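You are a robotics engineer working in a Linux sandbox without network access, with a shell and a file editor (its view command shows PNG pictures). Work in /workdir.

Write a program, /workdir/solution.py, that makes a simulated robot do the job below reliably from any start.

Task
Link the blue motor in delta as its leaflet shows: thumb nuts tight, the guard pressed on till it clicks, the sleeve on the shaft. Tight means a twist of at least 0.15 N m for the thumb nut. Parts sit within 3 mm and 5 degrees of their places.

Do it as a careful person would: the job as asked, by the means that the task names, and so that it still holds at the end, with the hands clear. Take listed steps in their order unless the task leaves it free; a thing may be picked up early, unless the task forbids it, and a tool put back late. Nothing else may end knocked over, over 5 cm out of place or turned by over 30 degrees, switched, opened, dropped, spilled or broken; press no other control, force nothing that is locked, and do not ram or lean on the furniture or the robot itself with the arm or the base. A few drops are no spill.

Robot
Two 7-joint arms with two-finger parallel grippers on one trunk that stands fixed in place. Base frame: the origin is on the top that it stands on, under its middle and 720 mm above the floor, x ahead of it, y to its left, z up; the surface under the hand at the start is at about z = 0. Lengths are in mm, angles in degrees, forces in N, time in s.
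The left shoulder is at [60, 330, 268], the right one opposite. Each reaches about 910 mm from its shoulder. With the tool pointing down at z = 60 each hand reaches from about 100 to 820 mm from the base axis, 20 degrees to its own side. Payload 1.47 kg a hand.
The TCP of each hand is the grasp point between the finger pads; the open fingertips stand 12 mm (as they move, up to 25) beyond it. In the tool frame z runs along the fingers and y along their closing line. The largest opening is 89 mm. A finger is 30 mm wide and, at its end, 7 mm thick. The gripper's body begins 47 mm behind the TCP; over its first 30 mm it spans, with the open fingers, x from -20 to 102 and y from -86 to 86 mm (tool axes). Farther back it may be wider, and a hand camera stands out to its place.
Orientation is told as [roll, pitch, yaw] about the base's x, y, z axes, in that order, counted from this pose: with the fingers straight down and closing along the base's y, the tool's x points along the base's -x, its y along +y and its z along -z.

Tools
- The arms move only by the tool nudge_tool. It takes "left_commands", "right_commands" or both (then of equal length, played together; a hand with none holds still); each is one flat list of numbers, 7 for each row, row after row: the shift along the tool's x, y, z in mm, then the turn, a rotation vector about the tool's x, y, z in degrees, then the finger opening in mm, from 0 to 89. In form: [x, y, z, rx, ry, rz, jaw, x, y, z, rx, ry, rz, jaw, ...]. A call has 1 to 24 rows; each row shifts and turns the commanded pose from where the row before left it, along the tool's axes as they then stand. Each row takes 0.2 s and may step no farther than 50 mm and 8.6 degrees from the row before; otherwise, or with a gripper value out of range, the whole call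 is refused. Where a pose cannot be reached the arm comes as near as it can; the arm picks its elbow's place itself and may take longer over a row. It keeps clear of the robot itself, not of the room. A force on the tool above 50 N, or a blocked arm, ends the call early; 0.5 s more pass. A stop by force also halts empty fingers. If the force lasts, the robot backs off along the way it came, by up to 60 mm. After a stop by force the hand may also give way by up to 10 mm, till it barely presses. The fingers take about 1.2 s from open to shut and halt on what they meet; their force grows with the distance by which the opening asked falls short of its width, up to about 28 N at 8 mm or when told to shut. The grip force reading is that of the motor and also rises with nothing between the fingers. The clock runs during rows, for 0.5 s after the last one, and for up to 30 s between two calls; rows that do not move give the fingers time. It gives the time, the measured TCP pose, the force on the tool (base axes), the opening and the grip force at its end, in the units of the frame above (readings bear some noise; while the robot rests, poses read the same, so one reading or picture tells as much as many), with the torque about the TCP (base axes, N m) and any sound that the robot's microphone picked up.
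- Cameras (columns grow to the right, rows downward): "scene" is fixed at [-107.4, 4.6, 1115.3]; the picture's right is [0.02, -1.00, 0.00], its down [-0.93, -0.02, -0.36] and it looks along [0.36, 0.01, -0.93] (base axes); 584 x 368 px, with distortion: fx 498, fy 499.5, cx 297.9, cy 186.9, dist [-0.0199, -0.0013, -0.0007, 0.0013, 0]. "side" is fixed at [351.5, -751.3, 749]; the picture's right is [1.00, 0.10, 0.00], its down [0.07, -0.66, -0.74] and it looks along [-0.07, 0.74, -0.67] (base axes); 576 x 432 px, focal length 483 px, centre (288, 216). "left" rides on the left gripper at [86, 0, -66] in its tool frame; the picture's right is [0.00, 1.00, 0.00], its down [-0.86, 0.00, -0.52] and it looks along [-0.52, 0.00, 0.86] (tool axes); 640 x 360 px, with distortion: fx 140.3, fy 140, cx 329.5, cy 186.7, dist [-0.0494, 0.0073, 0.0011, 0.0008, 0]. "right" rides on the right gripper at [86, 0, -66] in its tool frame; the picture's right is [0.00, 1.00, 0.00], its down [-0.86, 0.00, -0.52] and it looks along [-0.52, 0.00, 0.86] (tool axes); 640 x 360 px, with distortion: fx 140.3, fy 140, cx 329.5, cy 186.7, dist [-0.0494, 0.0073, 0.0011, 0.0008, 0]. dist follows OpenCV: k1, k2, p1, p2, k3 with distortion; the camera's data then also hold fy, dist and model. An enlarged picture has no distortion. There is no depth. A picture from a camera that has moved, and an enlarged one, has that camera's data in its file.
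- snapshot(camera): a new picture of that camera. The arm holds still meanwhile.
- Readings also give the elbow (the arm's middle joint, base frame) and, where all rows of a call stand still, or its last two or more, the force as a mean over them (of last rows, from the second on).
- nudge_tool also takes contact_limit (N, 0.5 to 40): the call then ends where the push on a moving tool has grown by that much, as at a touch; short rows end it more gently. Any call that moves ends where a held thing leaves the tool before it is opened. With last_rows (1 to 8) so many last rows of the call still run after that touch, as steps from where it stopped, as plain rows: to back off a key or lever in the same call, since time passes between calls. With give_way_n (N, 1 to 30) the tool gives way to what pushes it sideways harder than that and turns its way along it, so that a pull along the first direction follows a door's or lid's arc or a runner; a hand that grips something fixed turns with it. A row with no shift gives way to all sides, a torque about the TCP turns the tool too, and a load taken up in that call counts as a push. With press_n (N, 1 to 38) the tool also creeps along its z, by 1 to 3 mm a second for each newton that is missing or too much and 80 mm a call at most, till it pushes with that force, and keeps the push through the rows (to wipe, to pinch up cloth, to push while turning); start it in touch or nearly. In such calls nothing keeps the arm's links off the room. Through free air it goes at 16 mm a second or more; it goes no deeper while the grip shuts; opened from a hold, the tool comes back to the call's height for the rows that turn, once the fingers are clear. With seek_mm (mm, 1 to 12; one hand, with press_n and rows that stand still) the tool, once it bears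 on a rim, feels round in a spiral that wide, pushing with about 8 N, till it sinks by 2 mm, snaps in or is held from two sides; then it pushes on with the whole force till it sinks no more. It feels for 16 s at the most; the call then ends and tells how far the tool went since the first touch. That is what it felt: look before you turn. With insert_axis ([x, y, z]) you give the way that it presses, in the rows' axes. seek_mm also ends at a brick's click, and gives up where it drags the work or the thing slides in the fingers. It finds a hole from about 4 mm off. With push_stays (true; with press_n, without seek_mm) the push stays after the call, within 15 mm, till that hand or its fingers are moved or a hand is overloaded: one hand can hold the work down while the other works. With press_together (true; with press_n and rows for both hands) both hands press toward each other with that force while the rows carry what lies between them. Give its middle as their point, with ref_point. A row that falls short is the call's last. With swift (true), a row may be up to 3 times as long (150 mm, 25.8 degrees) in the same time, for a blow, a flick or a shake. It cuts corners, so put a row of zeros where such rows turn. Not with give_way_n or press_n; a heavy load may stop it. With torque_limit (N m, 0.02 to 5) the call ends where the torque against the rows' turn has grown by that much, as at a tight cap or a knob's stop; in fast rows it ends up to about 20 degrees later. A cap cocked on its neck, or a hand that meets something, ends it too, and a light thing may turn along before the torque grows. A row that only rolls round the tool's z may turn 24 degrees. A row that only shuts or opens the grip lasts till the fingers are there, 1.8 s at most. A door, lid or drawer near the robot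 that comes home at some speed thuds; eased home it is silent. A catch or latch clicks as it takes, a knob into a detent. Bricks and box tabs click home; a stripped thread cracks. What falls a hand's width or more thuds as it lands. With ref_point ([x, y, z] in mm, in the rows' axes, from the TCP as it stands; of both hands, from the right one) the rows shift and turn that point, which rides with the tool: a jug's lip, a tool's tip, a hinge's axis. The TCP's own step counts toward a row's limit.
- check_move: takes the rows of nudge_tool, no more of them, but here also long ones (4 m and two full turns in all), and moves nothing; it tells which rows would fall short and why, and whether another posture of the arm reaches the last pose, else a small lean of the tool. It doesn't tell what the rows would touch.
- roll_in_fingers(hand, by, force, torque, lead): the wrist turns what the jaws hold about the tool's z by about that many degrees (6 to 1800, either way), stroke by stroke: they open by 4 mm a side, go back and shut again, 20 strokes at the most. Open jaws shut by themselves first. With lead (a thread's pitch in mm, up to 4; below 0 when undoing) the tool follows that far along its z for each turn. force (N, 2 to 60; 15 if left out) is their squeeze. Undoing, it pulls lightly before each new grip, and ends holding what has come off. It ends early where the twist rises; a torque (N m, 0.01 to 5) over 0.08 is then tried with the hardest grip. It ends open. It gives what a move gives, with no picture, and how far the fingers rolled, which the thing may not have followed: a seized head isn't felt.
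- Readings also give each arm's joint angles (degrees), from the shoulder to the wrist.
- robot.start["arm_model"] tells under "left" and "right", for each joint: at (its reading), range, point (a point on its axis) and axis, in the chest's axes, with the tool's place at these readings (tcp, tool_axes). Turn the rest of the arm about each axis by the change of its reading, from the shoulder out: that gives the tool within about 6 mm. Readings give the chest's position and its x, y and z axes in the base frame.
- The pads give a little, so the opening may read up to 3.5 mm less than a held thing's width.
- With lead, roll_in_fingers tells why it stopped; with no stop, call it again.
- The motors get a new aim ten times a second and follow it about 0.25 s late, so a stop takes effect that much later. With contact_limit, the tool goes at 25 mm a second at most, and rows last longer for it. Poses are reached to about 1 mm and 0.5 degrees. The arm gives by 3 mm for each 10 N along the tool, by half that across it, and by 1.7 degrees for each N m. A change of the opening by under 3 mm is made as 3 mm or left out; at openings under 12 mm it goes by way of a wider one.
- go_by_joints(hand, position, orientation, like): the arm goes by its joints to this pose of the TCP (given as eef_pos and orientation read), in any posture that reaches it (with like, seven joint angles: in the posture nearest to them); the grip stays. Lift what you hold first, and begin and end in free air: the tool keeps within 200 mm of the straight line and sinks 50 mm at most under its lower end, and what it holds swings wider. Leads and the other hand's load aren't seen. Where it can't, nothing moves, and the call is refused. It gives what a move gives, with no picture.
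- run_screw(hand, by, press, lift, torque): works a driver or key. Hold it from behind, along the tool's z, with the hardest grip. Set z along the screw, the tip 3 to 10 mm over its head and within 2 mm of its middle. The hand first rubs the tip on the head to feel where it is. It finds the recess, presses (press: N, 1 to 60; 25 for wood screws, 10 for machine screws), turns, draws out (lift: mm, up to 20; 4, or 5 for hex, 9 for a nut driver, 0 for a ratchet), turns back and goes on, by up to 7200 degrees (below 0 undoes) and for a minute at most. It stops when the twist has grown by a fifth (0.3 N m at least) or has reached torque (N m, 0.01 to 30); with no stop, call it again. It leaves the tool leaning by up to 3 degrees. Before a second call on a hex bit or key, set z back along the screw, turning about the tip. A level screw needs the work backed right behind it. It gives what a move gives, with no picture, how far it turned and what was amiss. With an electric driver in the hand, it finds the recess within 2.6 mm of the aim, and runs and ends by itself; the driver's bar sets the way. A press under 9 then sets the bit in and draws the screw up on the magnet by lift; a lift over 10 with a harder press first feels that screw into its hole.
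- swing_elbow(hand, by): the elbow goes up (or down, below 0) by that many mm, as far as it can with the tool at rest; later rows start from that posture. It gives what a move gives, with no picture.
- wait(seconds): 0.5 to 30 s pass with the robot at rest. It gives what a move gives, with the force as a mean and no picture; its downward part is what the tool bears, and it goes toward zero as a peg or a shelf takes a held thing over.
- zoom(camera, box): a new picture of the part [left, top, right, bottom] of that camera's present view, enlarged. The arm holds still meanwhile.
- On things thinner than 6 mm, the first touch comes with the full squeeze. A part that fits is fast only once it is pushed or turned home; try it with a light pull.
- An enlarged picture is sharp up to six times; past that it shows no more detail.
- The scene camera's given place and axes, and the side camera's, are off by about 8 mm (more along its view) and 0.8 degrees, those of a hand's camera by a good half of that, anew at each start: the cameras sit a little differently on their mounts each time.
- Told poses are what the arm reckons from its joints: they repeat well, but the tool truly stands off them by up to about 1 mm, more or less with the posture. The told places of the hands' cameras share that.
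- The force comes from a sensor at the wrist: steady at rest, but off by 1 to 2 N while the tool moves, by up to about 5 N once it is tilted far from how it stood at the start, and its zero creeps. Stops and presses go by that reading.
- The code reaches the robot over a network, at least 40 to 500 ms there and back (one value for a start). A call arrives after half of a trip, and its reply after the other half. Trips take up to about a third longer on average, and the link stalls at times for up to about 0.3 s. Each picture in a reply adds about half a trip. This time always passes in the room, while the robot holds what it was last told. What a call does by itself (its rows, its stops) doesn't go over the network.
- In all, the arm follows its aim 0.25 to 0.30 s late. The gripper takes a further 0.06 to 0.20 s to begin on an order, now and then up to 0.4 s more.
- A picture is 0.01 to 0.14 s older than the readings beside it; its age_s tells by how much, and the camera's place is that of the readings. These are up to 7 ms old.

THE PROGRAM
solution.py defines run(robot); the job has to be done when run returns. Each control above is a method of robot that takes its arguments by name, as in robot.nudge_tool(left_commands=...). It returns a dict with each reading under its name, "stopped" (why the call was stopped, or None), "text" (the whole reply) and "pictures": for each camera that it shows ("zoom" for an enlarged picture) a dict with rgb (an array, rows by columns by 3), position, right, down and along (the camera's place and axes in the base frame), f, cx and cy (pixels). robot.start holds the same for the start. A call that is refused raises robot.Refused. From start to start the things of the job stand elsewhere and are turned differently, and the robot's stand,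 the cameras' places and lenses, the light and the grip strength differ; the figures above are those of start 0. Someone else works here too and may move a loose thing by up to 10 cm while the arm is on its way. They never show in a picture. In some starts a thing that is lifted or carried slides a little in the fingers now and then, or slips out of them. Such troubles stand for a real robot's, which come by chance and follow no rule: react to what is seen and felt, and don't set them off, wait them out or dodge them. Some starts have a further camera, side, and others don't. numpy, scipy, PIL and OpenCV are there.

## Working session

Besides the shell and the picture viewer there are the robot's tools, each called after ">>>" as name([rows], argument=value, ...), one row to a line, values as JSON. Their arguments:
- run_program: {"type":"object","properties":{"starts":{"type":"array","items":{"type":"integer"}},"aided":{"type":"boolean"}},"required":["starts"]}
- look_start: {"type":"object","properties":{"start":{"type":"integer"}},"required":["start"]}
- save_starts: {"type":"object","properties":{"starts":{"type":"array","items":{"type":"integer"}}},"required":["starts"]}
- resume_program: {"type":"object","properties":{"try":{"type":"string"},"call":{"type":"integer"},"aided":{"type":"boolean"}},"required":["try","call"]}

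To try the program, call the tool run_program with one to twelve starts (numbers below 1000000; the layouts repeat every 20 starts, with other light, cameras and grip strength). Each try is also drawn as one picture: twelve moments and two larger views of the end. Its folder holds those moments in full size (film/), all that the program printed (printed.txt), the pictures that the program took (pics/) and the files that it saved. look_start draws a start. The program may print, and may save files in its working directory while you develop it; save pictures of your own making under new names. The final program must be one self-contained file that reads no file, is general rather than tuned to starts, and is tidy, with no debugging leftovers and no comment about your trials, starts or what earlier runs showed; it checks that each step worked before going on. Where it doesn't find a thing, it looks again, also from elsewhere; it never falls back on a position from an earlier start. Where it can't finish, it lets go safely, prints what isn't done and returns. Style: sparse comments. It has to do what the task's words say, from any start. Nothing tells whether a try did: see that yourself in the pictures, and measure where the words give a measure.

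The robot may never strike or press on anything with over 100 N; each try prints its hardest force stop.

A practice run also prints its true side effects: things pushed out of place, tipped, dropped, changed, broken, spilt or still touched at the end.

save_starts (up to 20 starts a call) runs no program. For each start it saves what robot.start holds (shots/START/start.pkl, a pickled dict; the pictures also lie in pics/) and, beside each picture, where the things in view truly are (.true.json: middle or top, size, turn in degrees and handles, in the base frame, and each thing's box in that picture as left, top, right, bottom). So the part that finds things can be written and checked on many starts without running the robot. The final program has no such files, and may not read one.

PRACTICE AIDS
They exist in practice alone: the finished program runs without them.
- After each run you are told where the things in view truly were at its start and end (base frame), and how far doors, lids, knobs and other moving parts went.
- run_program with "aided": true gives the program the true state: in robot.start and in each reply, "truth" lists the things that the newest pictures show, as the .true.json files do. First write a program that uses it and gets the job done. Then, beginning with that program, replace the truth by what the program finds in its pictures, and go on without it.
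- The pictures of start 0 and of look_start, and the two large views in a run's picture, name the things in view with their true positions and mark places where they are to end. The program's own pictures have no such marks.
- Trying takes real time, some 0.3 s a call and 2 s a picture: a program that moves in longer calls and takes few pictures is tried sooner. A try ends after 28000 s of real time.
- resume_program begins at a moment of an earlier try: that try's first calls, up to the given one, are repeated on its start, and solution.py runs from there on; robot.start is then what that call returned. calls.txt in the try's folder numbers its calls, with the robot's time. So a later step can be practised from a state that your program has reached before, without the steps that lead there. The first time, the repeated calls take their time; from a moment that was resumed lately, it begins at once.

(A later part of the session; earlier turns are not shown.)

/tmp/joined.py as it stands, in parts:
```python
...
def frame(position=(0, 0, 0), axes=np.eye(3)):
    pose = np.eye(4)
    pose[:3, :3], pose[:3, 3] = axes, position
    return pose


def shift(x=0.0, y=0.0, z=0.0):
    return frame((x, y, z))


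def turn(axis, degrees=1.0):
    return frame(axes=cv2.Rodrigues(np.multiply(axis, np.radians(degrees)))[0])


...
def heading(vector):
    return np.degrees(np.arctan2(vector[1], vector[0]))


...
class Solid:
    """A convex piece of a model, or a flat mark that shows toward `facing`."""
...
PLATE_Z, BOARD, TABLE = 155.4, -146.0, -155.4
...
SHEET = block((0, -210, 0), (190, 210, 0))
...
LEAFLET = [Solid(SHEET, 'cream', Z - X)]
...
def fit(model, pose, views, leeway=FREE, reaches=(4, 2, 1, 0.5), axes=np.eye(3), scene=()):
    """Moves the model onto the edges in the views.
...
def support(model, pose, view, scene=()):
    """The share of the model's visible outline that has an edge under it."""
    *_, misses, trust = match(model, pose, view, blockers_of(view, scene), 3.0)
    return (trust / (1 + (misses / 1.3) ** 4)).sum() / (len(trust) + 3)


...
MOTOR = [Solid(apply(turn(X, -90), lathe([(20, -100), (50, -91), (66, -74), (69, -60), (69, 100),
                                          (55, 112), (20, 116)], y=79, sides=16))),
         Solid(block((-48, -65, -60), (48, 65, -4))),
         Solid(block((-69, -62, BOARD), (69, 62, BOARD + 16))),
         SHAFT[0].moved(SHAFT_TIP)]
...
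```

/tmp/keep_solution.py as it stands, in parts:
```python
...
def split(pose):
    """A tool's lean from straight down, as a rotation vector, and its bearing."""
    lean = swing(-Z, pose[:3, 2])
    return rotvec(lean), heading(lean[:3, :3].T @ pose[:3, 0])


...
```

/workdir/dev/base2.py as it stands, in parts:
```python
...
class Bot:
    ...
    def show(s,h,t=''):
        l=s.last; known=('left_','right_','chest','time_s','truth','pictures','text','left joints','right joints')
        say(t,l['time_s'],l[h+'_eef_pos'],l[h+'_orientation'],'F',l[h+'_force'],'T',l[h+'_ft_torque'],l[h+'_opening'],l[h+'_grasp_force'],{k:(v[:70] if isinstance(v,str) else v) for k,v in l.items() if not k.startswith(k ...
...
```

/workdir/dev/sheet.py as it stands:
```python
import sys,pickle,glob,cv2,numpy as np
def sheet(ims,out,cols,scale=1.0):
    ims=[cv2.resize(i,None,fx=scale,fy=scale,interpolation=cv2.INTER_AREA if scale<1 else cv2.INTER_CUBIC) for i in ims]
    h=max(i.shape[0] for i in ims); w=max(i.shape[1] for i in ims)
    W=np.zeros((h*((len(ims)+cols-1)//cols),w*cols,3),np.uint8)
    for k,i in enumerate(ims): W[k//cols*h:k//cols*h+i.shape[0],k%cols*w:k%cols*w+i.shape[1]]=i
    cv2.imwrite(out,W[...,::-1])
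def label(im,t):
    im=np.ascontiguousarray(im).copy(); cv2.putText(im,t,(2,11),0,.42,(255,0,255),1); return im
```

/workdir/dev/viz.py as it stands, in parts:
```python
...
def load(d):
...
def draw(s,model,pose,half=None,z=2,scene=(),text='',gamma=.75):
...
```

View /workdir/pics/show.png

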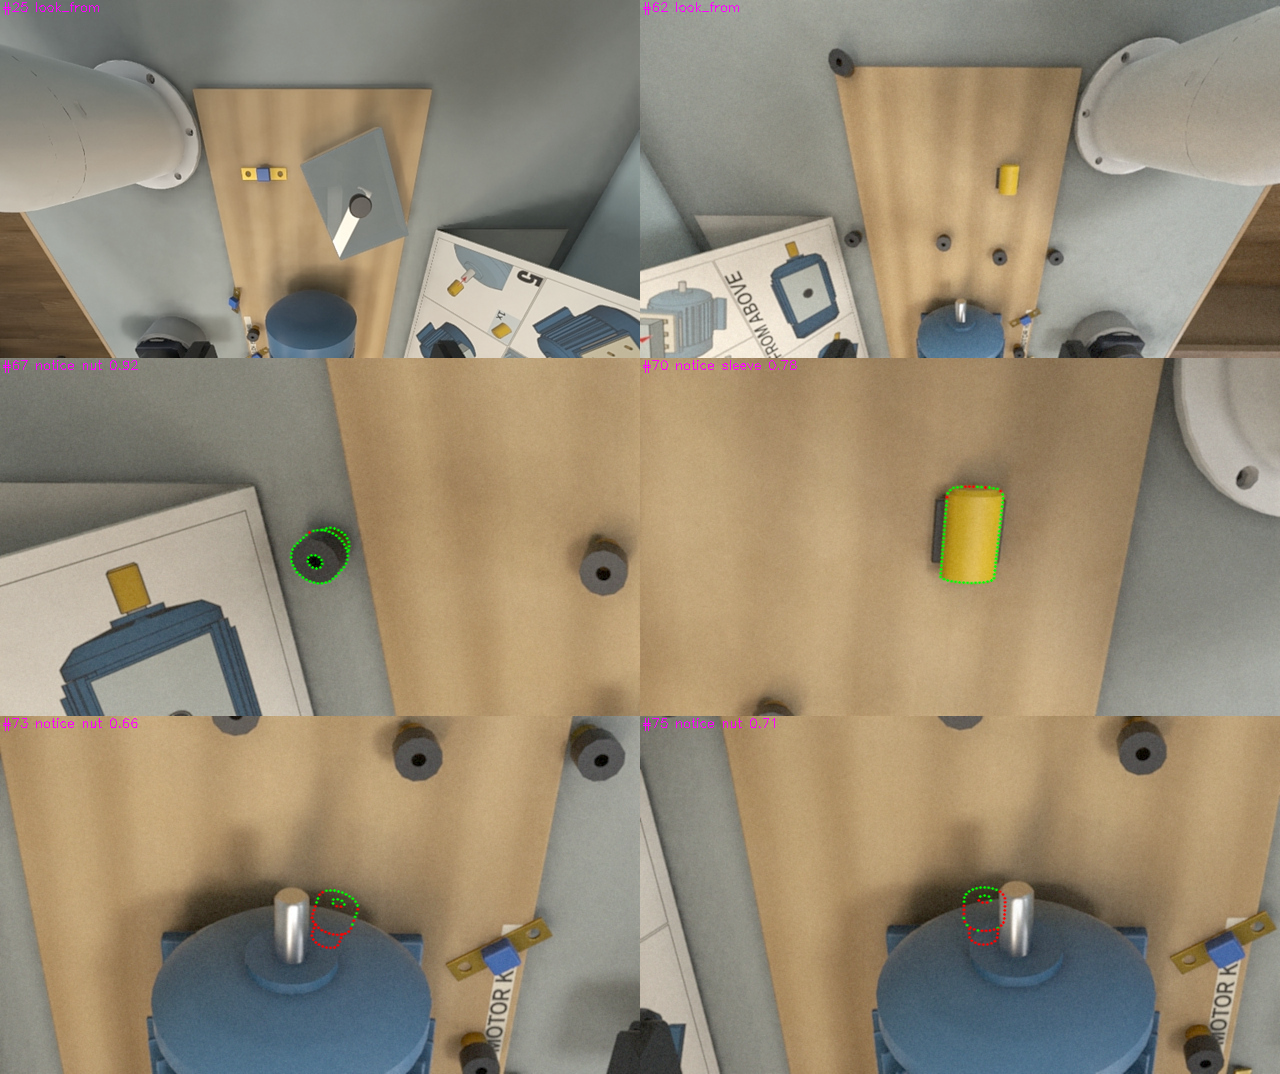

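```bash
cd /workdir; cat dev/layouts.py; python3 - <<'E'
import json,glob
for k in range(20):
    f=glob.glob(f'shots/{k}/pics/*scene*.true.json') or glob.glob(f'shots/{k}/*scene*.true.json')
    T=json.load(open(f[0]))
    T=T if isinstance(T,list) else T.get('things',T)
    if k==0: print(T[:2] if isinstance(T,list) else T)
    for t in T:
        if any(w in t['name'] for w in('leaflet','motor','board')): print(k,{a:b for a,b in t.items() if a!='box'})
E
grep -H 'find_leaflet' runs/018_start*/log.txt
```

```text
import json,glob,numpy as np
def things(k):
    out=[]
    for f in sorted(glob.glob(f'/workdir/shots/{k}/pics/*.true.json'))+sorted(glob.glob(f'/workdir/shots/{k+20}/pics/*.true.json')):
        for t in json.load(open(f))['things']:
            if not any(u['name']==t['name'] and np.linalg.norm(np.subtract(u['centre'],t['centre']))<6 for u in out): out.append(t)
    return out
if __name__=='__main__':
    for k in range(20):
        T=things(k); m=[t for t in T if t['name']=='blue motor'][0]; l=[t for t in T if t['name']=='motor leaflet'][0]
        s=f"{k}: M{m['centre'][:2]} L{l['centre'][:2]} ".replace('.0','')
        for n,c in (('blue strap link','l'),('thumb nut','n'),('clear guard','g'),('shaft sleeve','s')):
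            for t in T:
                if t['name']==n:
                    s+=f" {c}({t['centre'][0]:.0f},{t['centre'][1]:.0f}"+(f",t{t['tilt']}" if t['tilt'] and c!='s' else '')+(f",y{t['yaw']:.0f}" if c in 'lgs' or t['tilt'] else '')+('_' if t['foot_top_z'][0]<5 else '')+')'
        print(s)
[{'name': 'blue strap link', 'centre': [236.0, -18.0, 15.0], 'size': [15.0, 56.0, 11.0], 'yaw': -163.0, 'tilt': 0, 'foot_top_z': [9.0, 20.0], 'box': [297, 204, 321, 216]}, {'name': 'blue strap link', 'centre': [370.0, 404.0, 15.0], 'size': [15.0, 56.0, 11.0], 'yaw': 176.0, 'tilt': 0, 'foot_top_z': [9.0, 20.0], 'box': [121, 153, 145, 160]}]
0 {'name': 'blue motor', 'centre': [353.0, 52.0, 89.0], 'size': [244.0, 136.0, 159.0], 'yaw': -90.0, 'tilt': 0, 'foot_top_z': [9.0, 168.0]}
0 {'name': 'motor kit board', 'centre': [358.0, 50.0, 7.0], 'size': [740.0, 260.0, 14.0], 'yaw': -90.0, 'tilt': 0, 'foot_top_z': [0.0, 14.0]}
0 {'name': 'motor leaflet', 'centre': [616.0, 54.0, 133.0], 'size': [420.0, 193.0, 265.0], 'yaw': -92.0, 'tilt': 0, 'foot_top_z': [0.0, 265.0]}
1 {'name': 'blue motor', 'centre': [353.0, 2.0, 89.0], 'size': [244.0, 136.0, 159.0], 'yaw': -90.0, 'tilt': 0, 'foot_top_z': [9.0, 168.0]}
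1 {'name': 'motor kit board', 'centre': [358.0, 0.0, 7.0], 'size': [740.0, 260.0, 14.0], 'yaw': -90.0, 'tilt': 0, 'foot_top_z': [0.0, 14.0]}
1 {'name': 'motor leaflet', 'centre': [620.0, -61.0, 133.0], 'size': [420.0, 193.0, 265.0], 'yaw': -90.0, 'tilt': 0, 'foot_top_z': [0.0, 265.0]}
2 {'name': 'blue motor', 'centre': [353.0, -48.0, 89.0], 'size': [244.0, 136.0, 159.0], 'yaw': -90.0, 'tilt': 0, 'foot_top_z': [9.0, 168.0]}
2 {'name': 'spares board', 'centre': [422.0, -300.0, 705.0], 'size': [224.0, 106.0, 9.0], 'yaw': -90.0, 'tilt': 0, 'foot_top_z': [700.0, 709.0]}
2 {'name': 'motor leaflet', 'centre': [621.0, -7.0, 133.0], 'size': [420.0, 193.0, 265.0], 'yaw': -87.0, 'tilt': 0, 'foot_top_z': [0.0, 265.0]}
2 {'name': 'motor kit board', 'centre': [358.0, -50.0, 7.0], 'size': [740.0, 260.0, 14.0], 'yaw': -90.0, 'tilt': 0, 'foot_top_z': [0.0, 14.0]}
3 {'name': 'blue motor', 'centre': [353.0, 2.0, 89.0], 'size': [244.0, 136.0, 159.0], 'yaw': -90.0, 'tilt': 0, 'foot_top_z': [9.0, 168.0]}
3 {'name': 'spares board', 'centre': [422.0, -250.0, 705.0], 'size': [224.0, 106.0, 9.0], 'yaw': -90.0, 'tilt': 0, 'foot_top_z': [700.0, 709.0]}
3 {'name': 'motor kit board', 'centre': [358.0, 0.0, 7.0], 'size': [740.0, 260.0, 14.0], 'yaw': -90.0, 'tilt': 0, 'foot_top_z': [0.0, 14.0]}
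3 {'name': 'motor leaflet', 'centre': [626.0, -82.0, 133.0], 'size': [420.0, 193.0, 265.0], 'yaw': -91.0, 'tilt': 0, 'foot_top_z': [0.0, 265.0]}
4 {'name': 'blue motor', 'centre': [253.0, 2.0, 89.0], 'size': [244.0, 136.0, 159.0], 'yaw': -90.0, 'tilt': 0, 'foot_top_z': [9.0, 168.0]}
4 {'name': 'motor leaflet', 'centre': [528.0, 0.0, 133.0], 'size': [420.0, 193.0, 265.0], 'yaw': -90.0, 'tilt': 0, 'foot_top_z': [0.0, 265.0]}
4 {'name': 'motor kit board', 'centre': [258.0, 0.0, 7.0], 'size': [740.0, 260.0, 14.0], 'yaw': -90.0, 'tilt': 0, 'foot_top_z': [0.0, 14.0]}
5 {'name': 'blue motor', 'centre': [253.0, -48.0, 89.0], 'size': [244.0, 136.0, 159.0], 'yaw': -90.0, 'tilt': 0, 'foot_top_z': [9.0, 168.0]}
5 {'name': 'motor leaflet', 'centre': [517.0, -120.0, 133.0], 'size': [420.0, 193.0, 265.0], 'yaw': -86.0, 'tilt': 0, 'foot_top_z': [0.0, 265.0]}
5 {'name': 'spares board', 'centre': [322.0, -300.0, 705.0], 'size': [224.0, 106.0, 9.0], 'yaw': -90.0, 'tilt': 0, 'foot_top_z': [700.0, 709.0]}
5 {'name': 'motor kit board', 'centre': [258.0, -50.0, 7.0], 'size': [740.0, 260.0, 14.0], 'yaw': -90.0, 'tilt': 0, 'foot_top_z': [0.0, 14.0]}
6 {'name': 'motor leaflet', 'centre': [529.0, -9.0, 133.0], 'size': [420.0, 193.0, 265.0], 'yaw': -90.0, 'tilt': 0, 'foot_top_z': [0.0, 265.0]}
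6 {'name': 'blue motor', 'centre': [253.0, -48.0, 89.0], 'size': [244.0, 136.0, 159.0], 'yaw': -90.0, 'tilt': 0, 'foot_top_z': [9.0, 168.0]}
6 {'name': 'spares board', 'centre': [322.0, -300.0, 705.0], 'size': [224.0, 106.0, 9.0], 'yaw': -90.0, 'tilt': 0, 'foot_top_z': [700.0, 709.0]}
6 {'name': 'motor kit board', 'centre': [258.0, -50.0, 7.0], 'size': [740.0, 260.0, 14.0], 'yaw': -90.0, 'tilt': 0, 'foot_top_z': [0.0, 14.0]}
7 {'name': 'blue motor', 'centre': [303.0, 102.0, 89.0], 'size': [244.0, 136.0, 159.0], 'yaw': -90.0, 'tilt': 0, 'foot_top_z': [9.0, 168.0]}
7 {'name': 'motor kit board', 'centre': [308.0, 100.0, 7.0], 'size': [740.0, 260.0, 14.0], 'yaw': -90.0, 'tilt': 0, 'foot_top_z': [0.0, 14.0]}
7 {'name': 'motor leaflet', 'centre': [567.0, 115.0, 133.0], 'size': [420.0, 193.0, 265.0], 'yaw': -90.0, 'tilt': 0, 'foot_top_z': [0.0, 265.0]}
8 {'name': 'blue motor', 'centre': [253.0, 2.0, 89.0], 'size': [244.0, 136.0, 159.0], 'yaw': -90.0, 'tilt': 0, 'foot_top_z': [9.0, 168.0]}
8 {'name': 'motor leaflet', 'centre': [516.0, 22.0, 133.0], 'size': [420.0, 193.0, 265.0], 'yaw': -86.0, 'tilt': 0, 'foot_top_z': [0.0, 265.0]}
8 {'name': 'motor kit board', 'centre': [258.0, 0.0, 7.0], 'size': [740.0, 260.0, 14.0], 'yaw': -90.0, 'tilt': 0, 'foot_top_z': [0.0, 14.0]}
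9 {'name': 'blue motor', 'centre': [253.0, -48.0, 89.0], 'size': [244.0, 136.0, 159.0], 'yaw': -90.0, 'tilt': 0, 'foot_top_z': [9.0, 168.0]}
9 {'name': 'motor leaflet', 'centre': [528.0, -50.0, 133.0], 'size': [420.0, 193.0, 265.0], 'yaw': -90.0, 'tilt': 0, 'foot_top_z': [0.0, 265.0]}
9 {'name': 'motor kit board', 'centre': [258.0, -50.0, 7.0], 'size': [740.0, 260.0, 14.0], 'yaw': -90.0, 'tilt': 0, 'foot_top_z': [0.0, 14.0]}
10 {'name': 'motor leaflet', 'centre': [527.0, -26.0, 133.0], 'size': [420.0, 193.0, 265.0], 'yaw': -90.0, 'tilt': 0, 'foot_top_z': [0.0, 265.0]}
10 {'name': 'blue motor', 'centre': [253.0, 2.0, 89.0], 'size': [244.0, 136.0, 159.0], 'yaw': -90.0, 'tilt': 0, 'foot_top_z': [9.0, 168.0]}
10 {'name': 'motor kit board', 'centre': [258.0, 0.0, 7.0], 'size': [740.0, 260.0, 14.0], 'yaw': -90.0, 'tilt': 0, 'foot_top_z': [0.0, 14.0]}
11 {'name': 'blue motor', 'centre': [303.0, -48.0, 89.0], 'size': [244.0, 136.0, 159.0], 'yaw': -90.0, 'tilt': 0, 'foot_top_z': [9.0, 168.0]}
11 {'name': 'motor kit board', 'centre': [308.0, -50.0, 7.0], 'size': [740.0, 260.0, 14.0], 'yaw': -90.0, 'tilt': 0, 'foot_top_z': [0.0, 14.0]}
11 {'name': 'motor leaflet', 'centre': [579.0, -59.0, 133.0], 'size': [420.0, 193.0, 265.0], 'yaw': -91.0, 'tilt': 0, 'foot_top_z': [0.0, 265.0]}
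12 {'name': 'blue motor', 'centre': [353.0, 2.0, 89.0], 'size': [244.0, 136.0, 159.0], 'yaw': -90.0, 'tilt': 0, 'foot_top_z': [9.0, 168.0]}
12 {'name': 'spares board', 'centre': [422.0, -250.0, 705.0], 'size': [224.0, 106.0, 9.0], 'yaw': -90.0, 'tilt': 0, 'foot_top_z': [700.0, 709.0]}
12 {'name': 'motor kit board', 'centre': [358.0, 0.0, 7.0], 'size': [740.0, 260.0, 14.0], 'yaw': -90.0, 'tilt': 0, 'foot_top_z': [0.0, 14.0]}
13 {'name': 'motor leaflet', 'centre': [513.0, 138.0, 133.0], 'size': [420.0, 193.0, 265.0], 'yaw': -91.0, 'tilt': 0, 'foot_top_z': [0.0, 265.0]}
13 {'name': 'blue motor', 'centre': [253.0, 102.0, 89.0], 'size': [244.0, 136.0, 159.0], 'yaw': -90.0, 'tilt': 0, 'foot_top_z': [9.0, 168.0]}
13 {'name': 'spares board', 'centre': [322.0, -150.0, 705.0], 'size': [224.0, 106.0, 9.0], 'yaw': -90.0, 'tilt': 0, 'foot_top_z': [700.0, 709.0]}
13 {'name': 'motor kit board', 'centre': [258.0, 100.0, 7.0], 'size': [740.0, 260.0, 14.0], 'yaw': -90.0, 'tilt': 0, 'foot_top_z': [0.0, 14.0]}
14 {'name': 'blue motor', 'centre': [353.0, -198.0, 89.0], 'size': [244.0, 136.0, 159.0], 'yaw': -90.0, 'tilt': 0, 'foot_top_z': [9.0, 168.0]}
14 {'name': 'motor kit board', 'centre': [358.0, -200.0, 7.0], 'size': [740.0, 260.0, 14.0], 'yaw': -90.0, 'tilt': 0, 'foot_top_z': [0.0, 14.0]}
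15 {'name': 'blue motor', 'centre': [353.0, 2.0, 89.0], 'size': [244.0, 136.0, 159.0], 'yaw': -90.0, 'tilt': 0, 'foot_top_z': [9.0, 168.0]}
15 {'name': 'motor kit board', 'centre': [358.0, 0.0, 7.0], 'size': [740.0, 260.0, 14.0], 'yaw': -90.0, 'tilt': 0, 'foot_top_z': [0.0, 14.0]}
15 {'name': 'spares board', 'centre': [422.0, -250.0, 705.0], 'size': [224.0, 106.0, 9.0], 'yaw': -90.0, 'tilt': 0, 'foot_top_z': [700.0, 709.0]}
15 {'name': 'motor leaflet', 'centre': [628.0, -37.0, 133.0], 'size': [420.0, 193.0, 265.0], 'yaw': -89.0, 'tilt': 0, 'foot_top_z': [0.0, 265.0]}
16 {'name': 'blue motor', 'centre': [253.0, 2.0, 89.0], 'size': [244.0, 136.0, 159.0], 'yaw': -90.0, 'tilt': 0, 'foot_top_z': [9.0, 168.0]}
16 {'name': 'motor leaflet', 'centre': [516.0, -1.0, 133.0], 'size': [420.0, 193.0, 265.0], 'yaw': -91.0, 'tilt': 0, 'foot_top_z': [0.0, 265.0]}
16 {'name': 'motor kit board', 'centre': [258.0, 0.0, 7.0], 'size': [740.0, 260.0, 14.0], 'yaw': -90.0, 'tilt': 0, 'foot_top_z': [0.0, 14.0]}
16 {'name': 'spares board', 'centre': [322.0, -250.0, 705.0], 'size': [224.0, 106.0, 9.0], 'yaw': -90.0, 'tilt': 0, 'foot_top_z': [700.0, 709.0]}
17 {'name': 'blue motor', 'centre': [253.0, -98.0, 89.0], 'size': [244.0, 136.0, 159.0], 'yaw': -90.0, 'tilt': 0, 'foot_top_z': [9.0, 168.0]}
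17 {'name': 'motor leaflet', 'centre': [519.0, -192.0, 133.0], 'size': [420.0, 193.0, 265.0], 'yaw': -94.0, 'tilt': 0, 'foot_top_z': [0.0, 265.0]}
17 {'name': 'motor kit board', 'centre': [258.0, -100.0, 7.0], 'size': [740.0, 260.0, 14.0], 'yaw': -90.0, 'tilt': 0, 'foot_top_z': [0.0, 14.0]}
18 {'name': 'blue motor', 'centre': [353.0, 2.0, 89.0], 'size': [244.0, 136.0, 159.0], 'yaw': -90.0, 'tilt': 0, 'foot_top_z': [9.0, 168.0]}
18 {'name': 'motor kit board', 'centre': [358.0, 0.0, 7.0], 'size': [740.0, 260.0, 14.0], 'yaw': -90.0, 'tilt': 0, 'foot_top_z': [0.0, 14.0]}
19 {'name': 'blue motor', 'centre': [303.0, -48.0, 89.0], 'size': [244.0, 136.0, 159.0], 'yaw': -90.0, 'tilt': 0, 'foot_top_z': [9.0, 168.0]}
19 {'name': 'motor kit board', 'centre': [308.0, -50.0, 7.0], 'size': [740.0, 260.0, 14.0], 'yaw': -90.0, 'tilt': 0, 'foot_top_z': [0.0, 14.0]}
19 {'name': 'motor leaflet', 'centre': [572.0, -166.0, 133.0], 'size': [420.0, 193.0, 265.0], 'yaw': -90.0, 'tilt': 0, 'foot_top_z': [0.0, 265.0]}
runs/018_start10/log.txt:find_leaflet -> [431.5 -33.    0.7] z[-0.  0.  1.] x-3.7 True
runs/018_start10/log.txt:find_leaflet -> [432.3 -33.5  -0.1] z[-0.  0.  1.] x-3.7 True
runs/018_start11/log.txt:find_leaflet -> [477.4 -65.1  -0.6] z[-0.  0.  1.] x-4.3 True
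runs/018_start11/log.txt:find_leaflet -> [481.7 -53.5   0.7] z[-0.  0.  1.] x-0.3 True
runs/018_start13/log.txt:find_leaflet -> [395.2  18.8  -0.3] z[-0.  0.  1.] x-8.2 True
runs/018_start13/log.txt:find_leaflet -> [427.9 148.9   0.2] z[0. 0. 1.] x3.2 True
runs/018_start14/log.txt:find_leaflet -> [ 510.3 -353.6   -0.6] z[-0.  0.  1.] x-6.2 True
runs/018_start14/log.txt:find_leaflet -> [ 512.4 -234.5    0.5] z[-0.  0.  1.] x-3.8 True
runs/018_start2/log.txt:find_leaflet -> [ 533.9 -131.3    0.2] z[-0.  0.  1.] x-0.2 True
runs/018_start2/log.txt:find_leaflet -> [534.7  -2.9  -0.4] z[-0.  0.  1.] x4.8 True
runs/018_start3/log.txt:find_leaflet -> [520.9 -87.    0.1] z[-0.  0.  1.] x-6.3 True
runs/018_start3/log.txt:find_leaflet -> [530.5 -78.1   0.1] z[-0.  0.  1.] x-0.8 True
runs/018_start4/log.txt:find_leaflet -> [413.5  -8.    0.1] z[-0.  0.  1.] x-7.3 True
runs/018_start4/log.txt:find_leaflet -> [412.7  -7.6   0.2] z[-0.  0.  1.] x-7.3 True
runs/018_start5/log.txt:find_leaflet -> [ 407.8 -132.9    1. ] z[-0.  0.  1.] x-3.3 True
runs/018_start5/log.txt:find_leaflet -> [ 422.1 -126.6   -0.2] z[-0.  0.  1.] x4.5 True
runs/018_start6/log.txt:find_leaflet -> [ 411.8 -130.1    0.4] z[-0. -0.  1.] x-5.6 True
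runs/018_start6/log.txt:find_leaflet -> [430.6  -5.    0.1] z[0. 0. 1.] x3.6 True
runs/018_start7/log.txt:find_leaflet -> [456.8  -5.7  -0.4] z[-0.  0.  1.] x-5.6 True
runs/018_start7/log.txt:find_leaflet -> [460.9 111.9   0.4] z[-0.  0.  1.] x-3.5 True
runs/018_start8/log.txt:find_leaflet -> [ 412.  -106.7   -0.6] z[-0.  0.  1.] x-2.2 True
runs/018_start8/log.txt:find_leaflet -> [417.9  21.3   0.4] z[0. 0. 1.] x4.5 True
runs/018_start9/log.txt:find_leaflet -> [433.6 -55.5   0. ] z[-0. -0.  1.] x-3.3 True
runs/018_start9/log.txt:find_leaflet -> [434.5 -55.6   0.7] z[-0. -0.  1.] x-3.1 True
```

```bash
cd /workdir/dev; cat > leaf.py <<'E'
from viz import *
import json
def overviews(run):
    S,_=load('/workdir/runs/'+run)
    return [s for s in S if s['tag']=='look_from'][:2],S
def truth_leaflet(S):
    for s in S:
        for t in (s['truth'] or []):
            if t['name']=='motor leaflet':
                return frame([*t['centre'][:2],0])@turn(Z,t['yaw']+90)@shift(-96.5)
if __name__=='__main__':
    ims=[]
    for run in sys.argv[1:]:
        O,S=overviews(run); T=truth_leaflet(S); print(run,T[:3,3],heading(T[:3,0]))
        for s in O: ims.append(draw(s,LEAFLET,T,z=1,text=run,scene=[(MOTOR,s['motor'])]))
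    cv2.imwrite('/workdir/pics/show.png',np.vstack([np.hstack(ims[i:i+2]) for i in range(0,len(ims),2)])[...,::-1])
E
python3 leaf.py 018_start4 018_start14 018_start9
```

```text
018_start4 [431.5   0.    0. ] 0.0
018_start14 [ 527.56 -228.37    0.  ] 2.0
018_start9 [431.5 -50.    0. ] 0.0
```

View /workdir/pics/show.png

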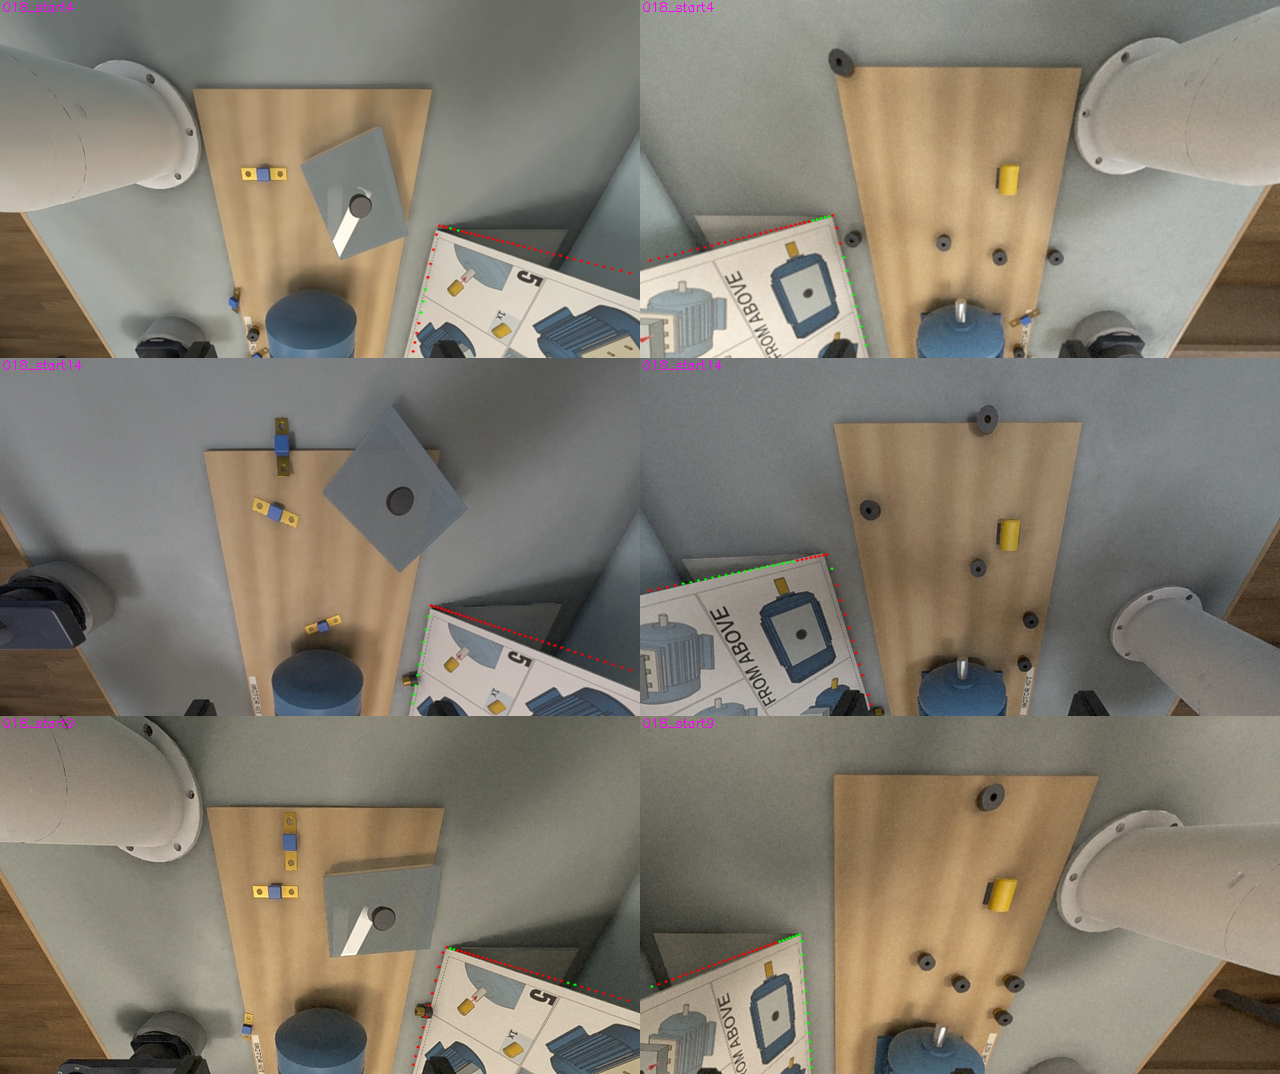

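```bash
cd /workdir/dev; cat > leaf2.py <<'E'
from leaf import *
import time
def find(views,motor,model,reaches):
    scene, found = [(MOTOR, motor)], []
    for y in range(-160, 161, 40):
        pose = fit(model, motor @ shift(172, y, TABLE), views,(30, 30, 0, 0, 0, 8), reaches, scene=scene)
        found.append((np.mean([support(model, pose, view, scene) for view in views]), pose))
    return max(found, key=lambda pair: pair[0])
for d in sorted(glob.glob('/workdir/runs/018_*')):
    run=d.split('/')[-1]; O,S=overviews(run); T=truth_leaflet(S)
    out=run
    for cut,reaches in ((0.6,(25,20,14,10,6,4,2,2)),(0.45,(25,20,14,10,6,4,2,2))):
        model=[Solid(SHEET*(cut,1,cut),'cream',Z-X)]
        for n in (1,2):
            sh,p=find([s['view'] for s in O[:n]],O[n-1]['motor'],model,reaches)
            e=inv(T)@p; out+=f' | {sh:.2f} {e[0,3]:5.1f} {e[1,3]:6.1f} {heading(e[:3,0]):5.1f}'
    print(out)
E
python3 leaf2.py
```

```text
018_start10 | 0.78 -10.9 -121.8  -6.3 | 0.46   3.3 -123.9  -1.5 | 0.75  -9.7 -122.6  -6.3 | 0.49   0.7 -123.7  -2.3
018_start11 | 0.81 -15.3 -123.3  -5.5 | 0.51  -0.6   -8.3   0.4 | 0.78 -14.8 -123.7  -5.5 | 0.51  -0.6   -7.9   0.3
018_start13 | 0.72 -19.5 -121.2  -7.4 | 0.47  -0.1    3.5   0.4 | 0.64  -2.4  -13.8  -0.8 | 0.49   0.4    2.8   0.2
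018_start14 | 0.85 -22.1 -124.3  -8.2 | 0.47  -0.2   -1.4   2.6 | 0.84 -22.2 -124.3  -8.3 | 0.45   2.7   -0.4   1.0
018_start2 | 0.81   2.9 -119.4  -3.1 | 0.48   3.9   -1.0  -1.4 | 0.65   9.8   -2.2   0.7 | 0.47  -2.4 -117.4  -3.5
018_start3 | 0.78 -10.1   -6.0  -5.3 | 0.52   1.1    2.3   0.1 | 0.70  -9.8   -6.0  -5.1 | 0.46   1.0    2.3   0.1
018_start4 | 0.77 -33.6 -122.0  -9.4 | 0.50   0.2    3.6   1.3 | 0.77 -34.1 -121.6  -9.4 | 0.42  -1.9    2.9   1.8
018_start5 | 0.80 -13.3   -5.2  -7.2 | 0.59   1.5    0.4  -0.2 | 0.70 -13.0   -5.3  -7.1 | 0.57   1.5    0.2  -0.2
018_start6 | 0.80 -20.9 -121.0  -5.6 | 0.49  -0.7    4.0   1.3 | 0.67 -22.5 -120.9  -6.3 | 0.43  -2.9 -211.3  -1.1
018_start7 | 0.79 -13.0 -121.0  -5.4 | 0.49  -1.5   -5.4  -0.7 | 0.72 -14.6 -120.6  -5.9 | 0.47  -1.5   -5.3  -0.7
018_start8 | 0.83 -15.5 -121.7  -6.3 | 0.48  -0.3  160.7  -0.9 | 0.73 -18.9 -121.1  -7.3 | 0.44  -8.2 -120.7  -2.4
018_start9 | 0.80   1.3   -5.2  -3.3 | 0.54   1.7   -5.3  -0.5 | 0.78 -11.1 -120.1  -5.8 | 0.53   1.7   -4.4  -0.5
```

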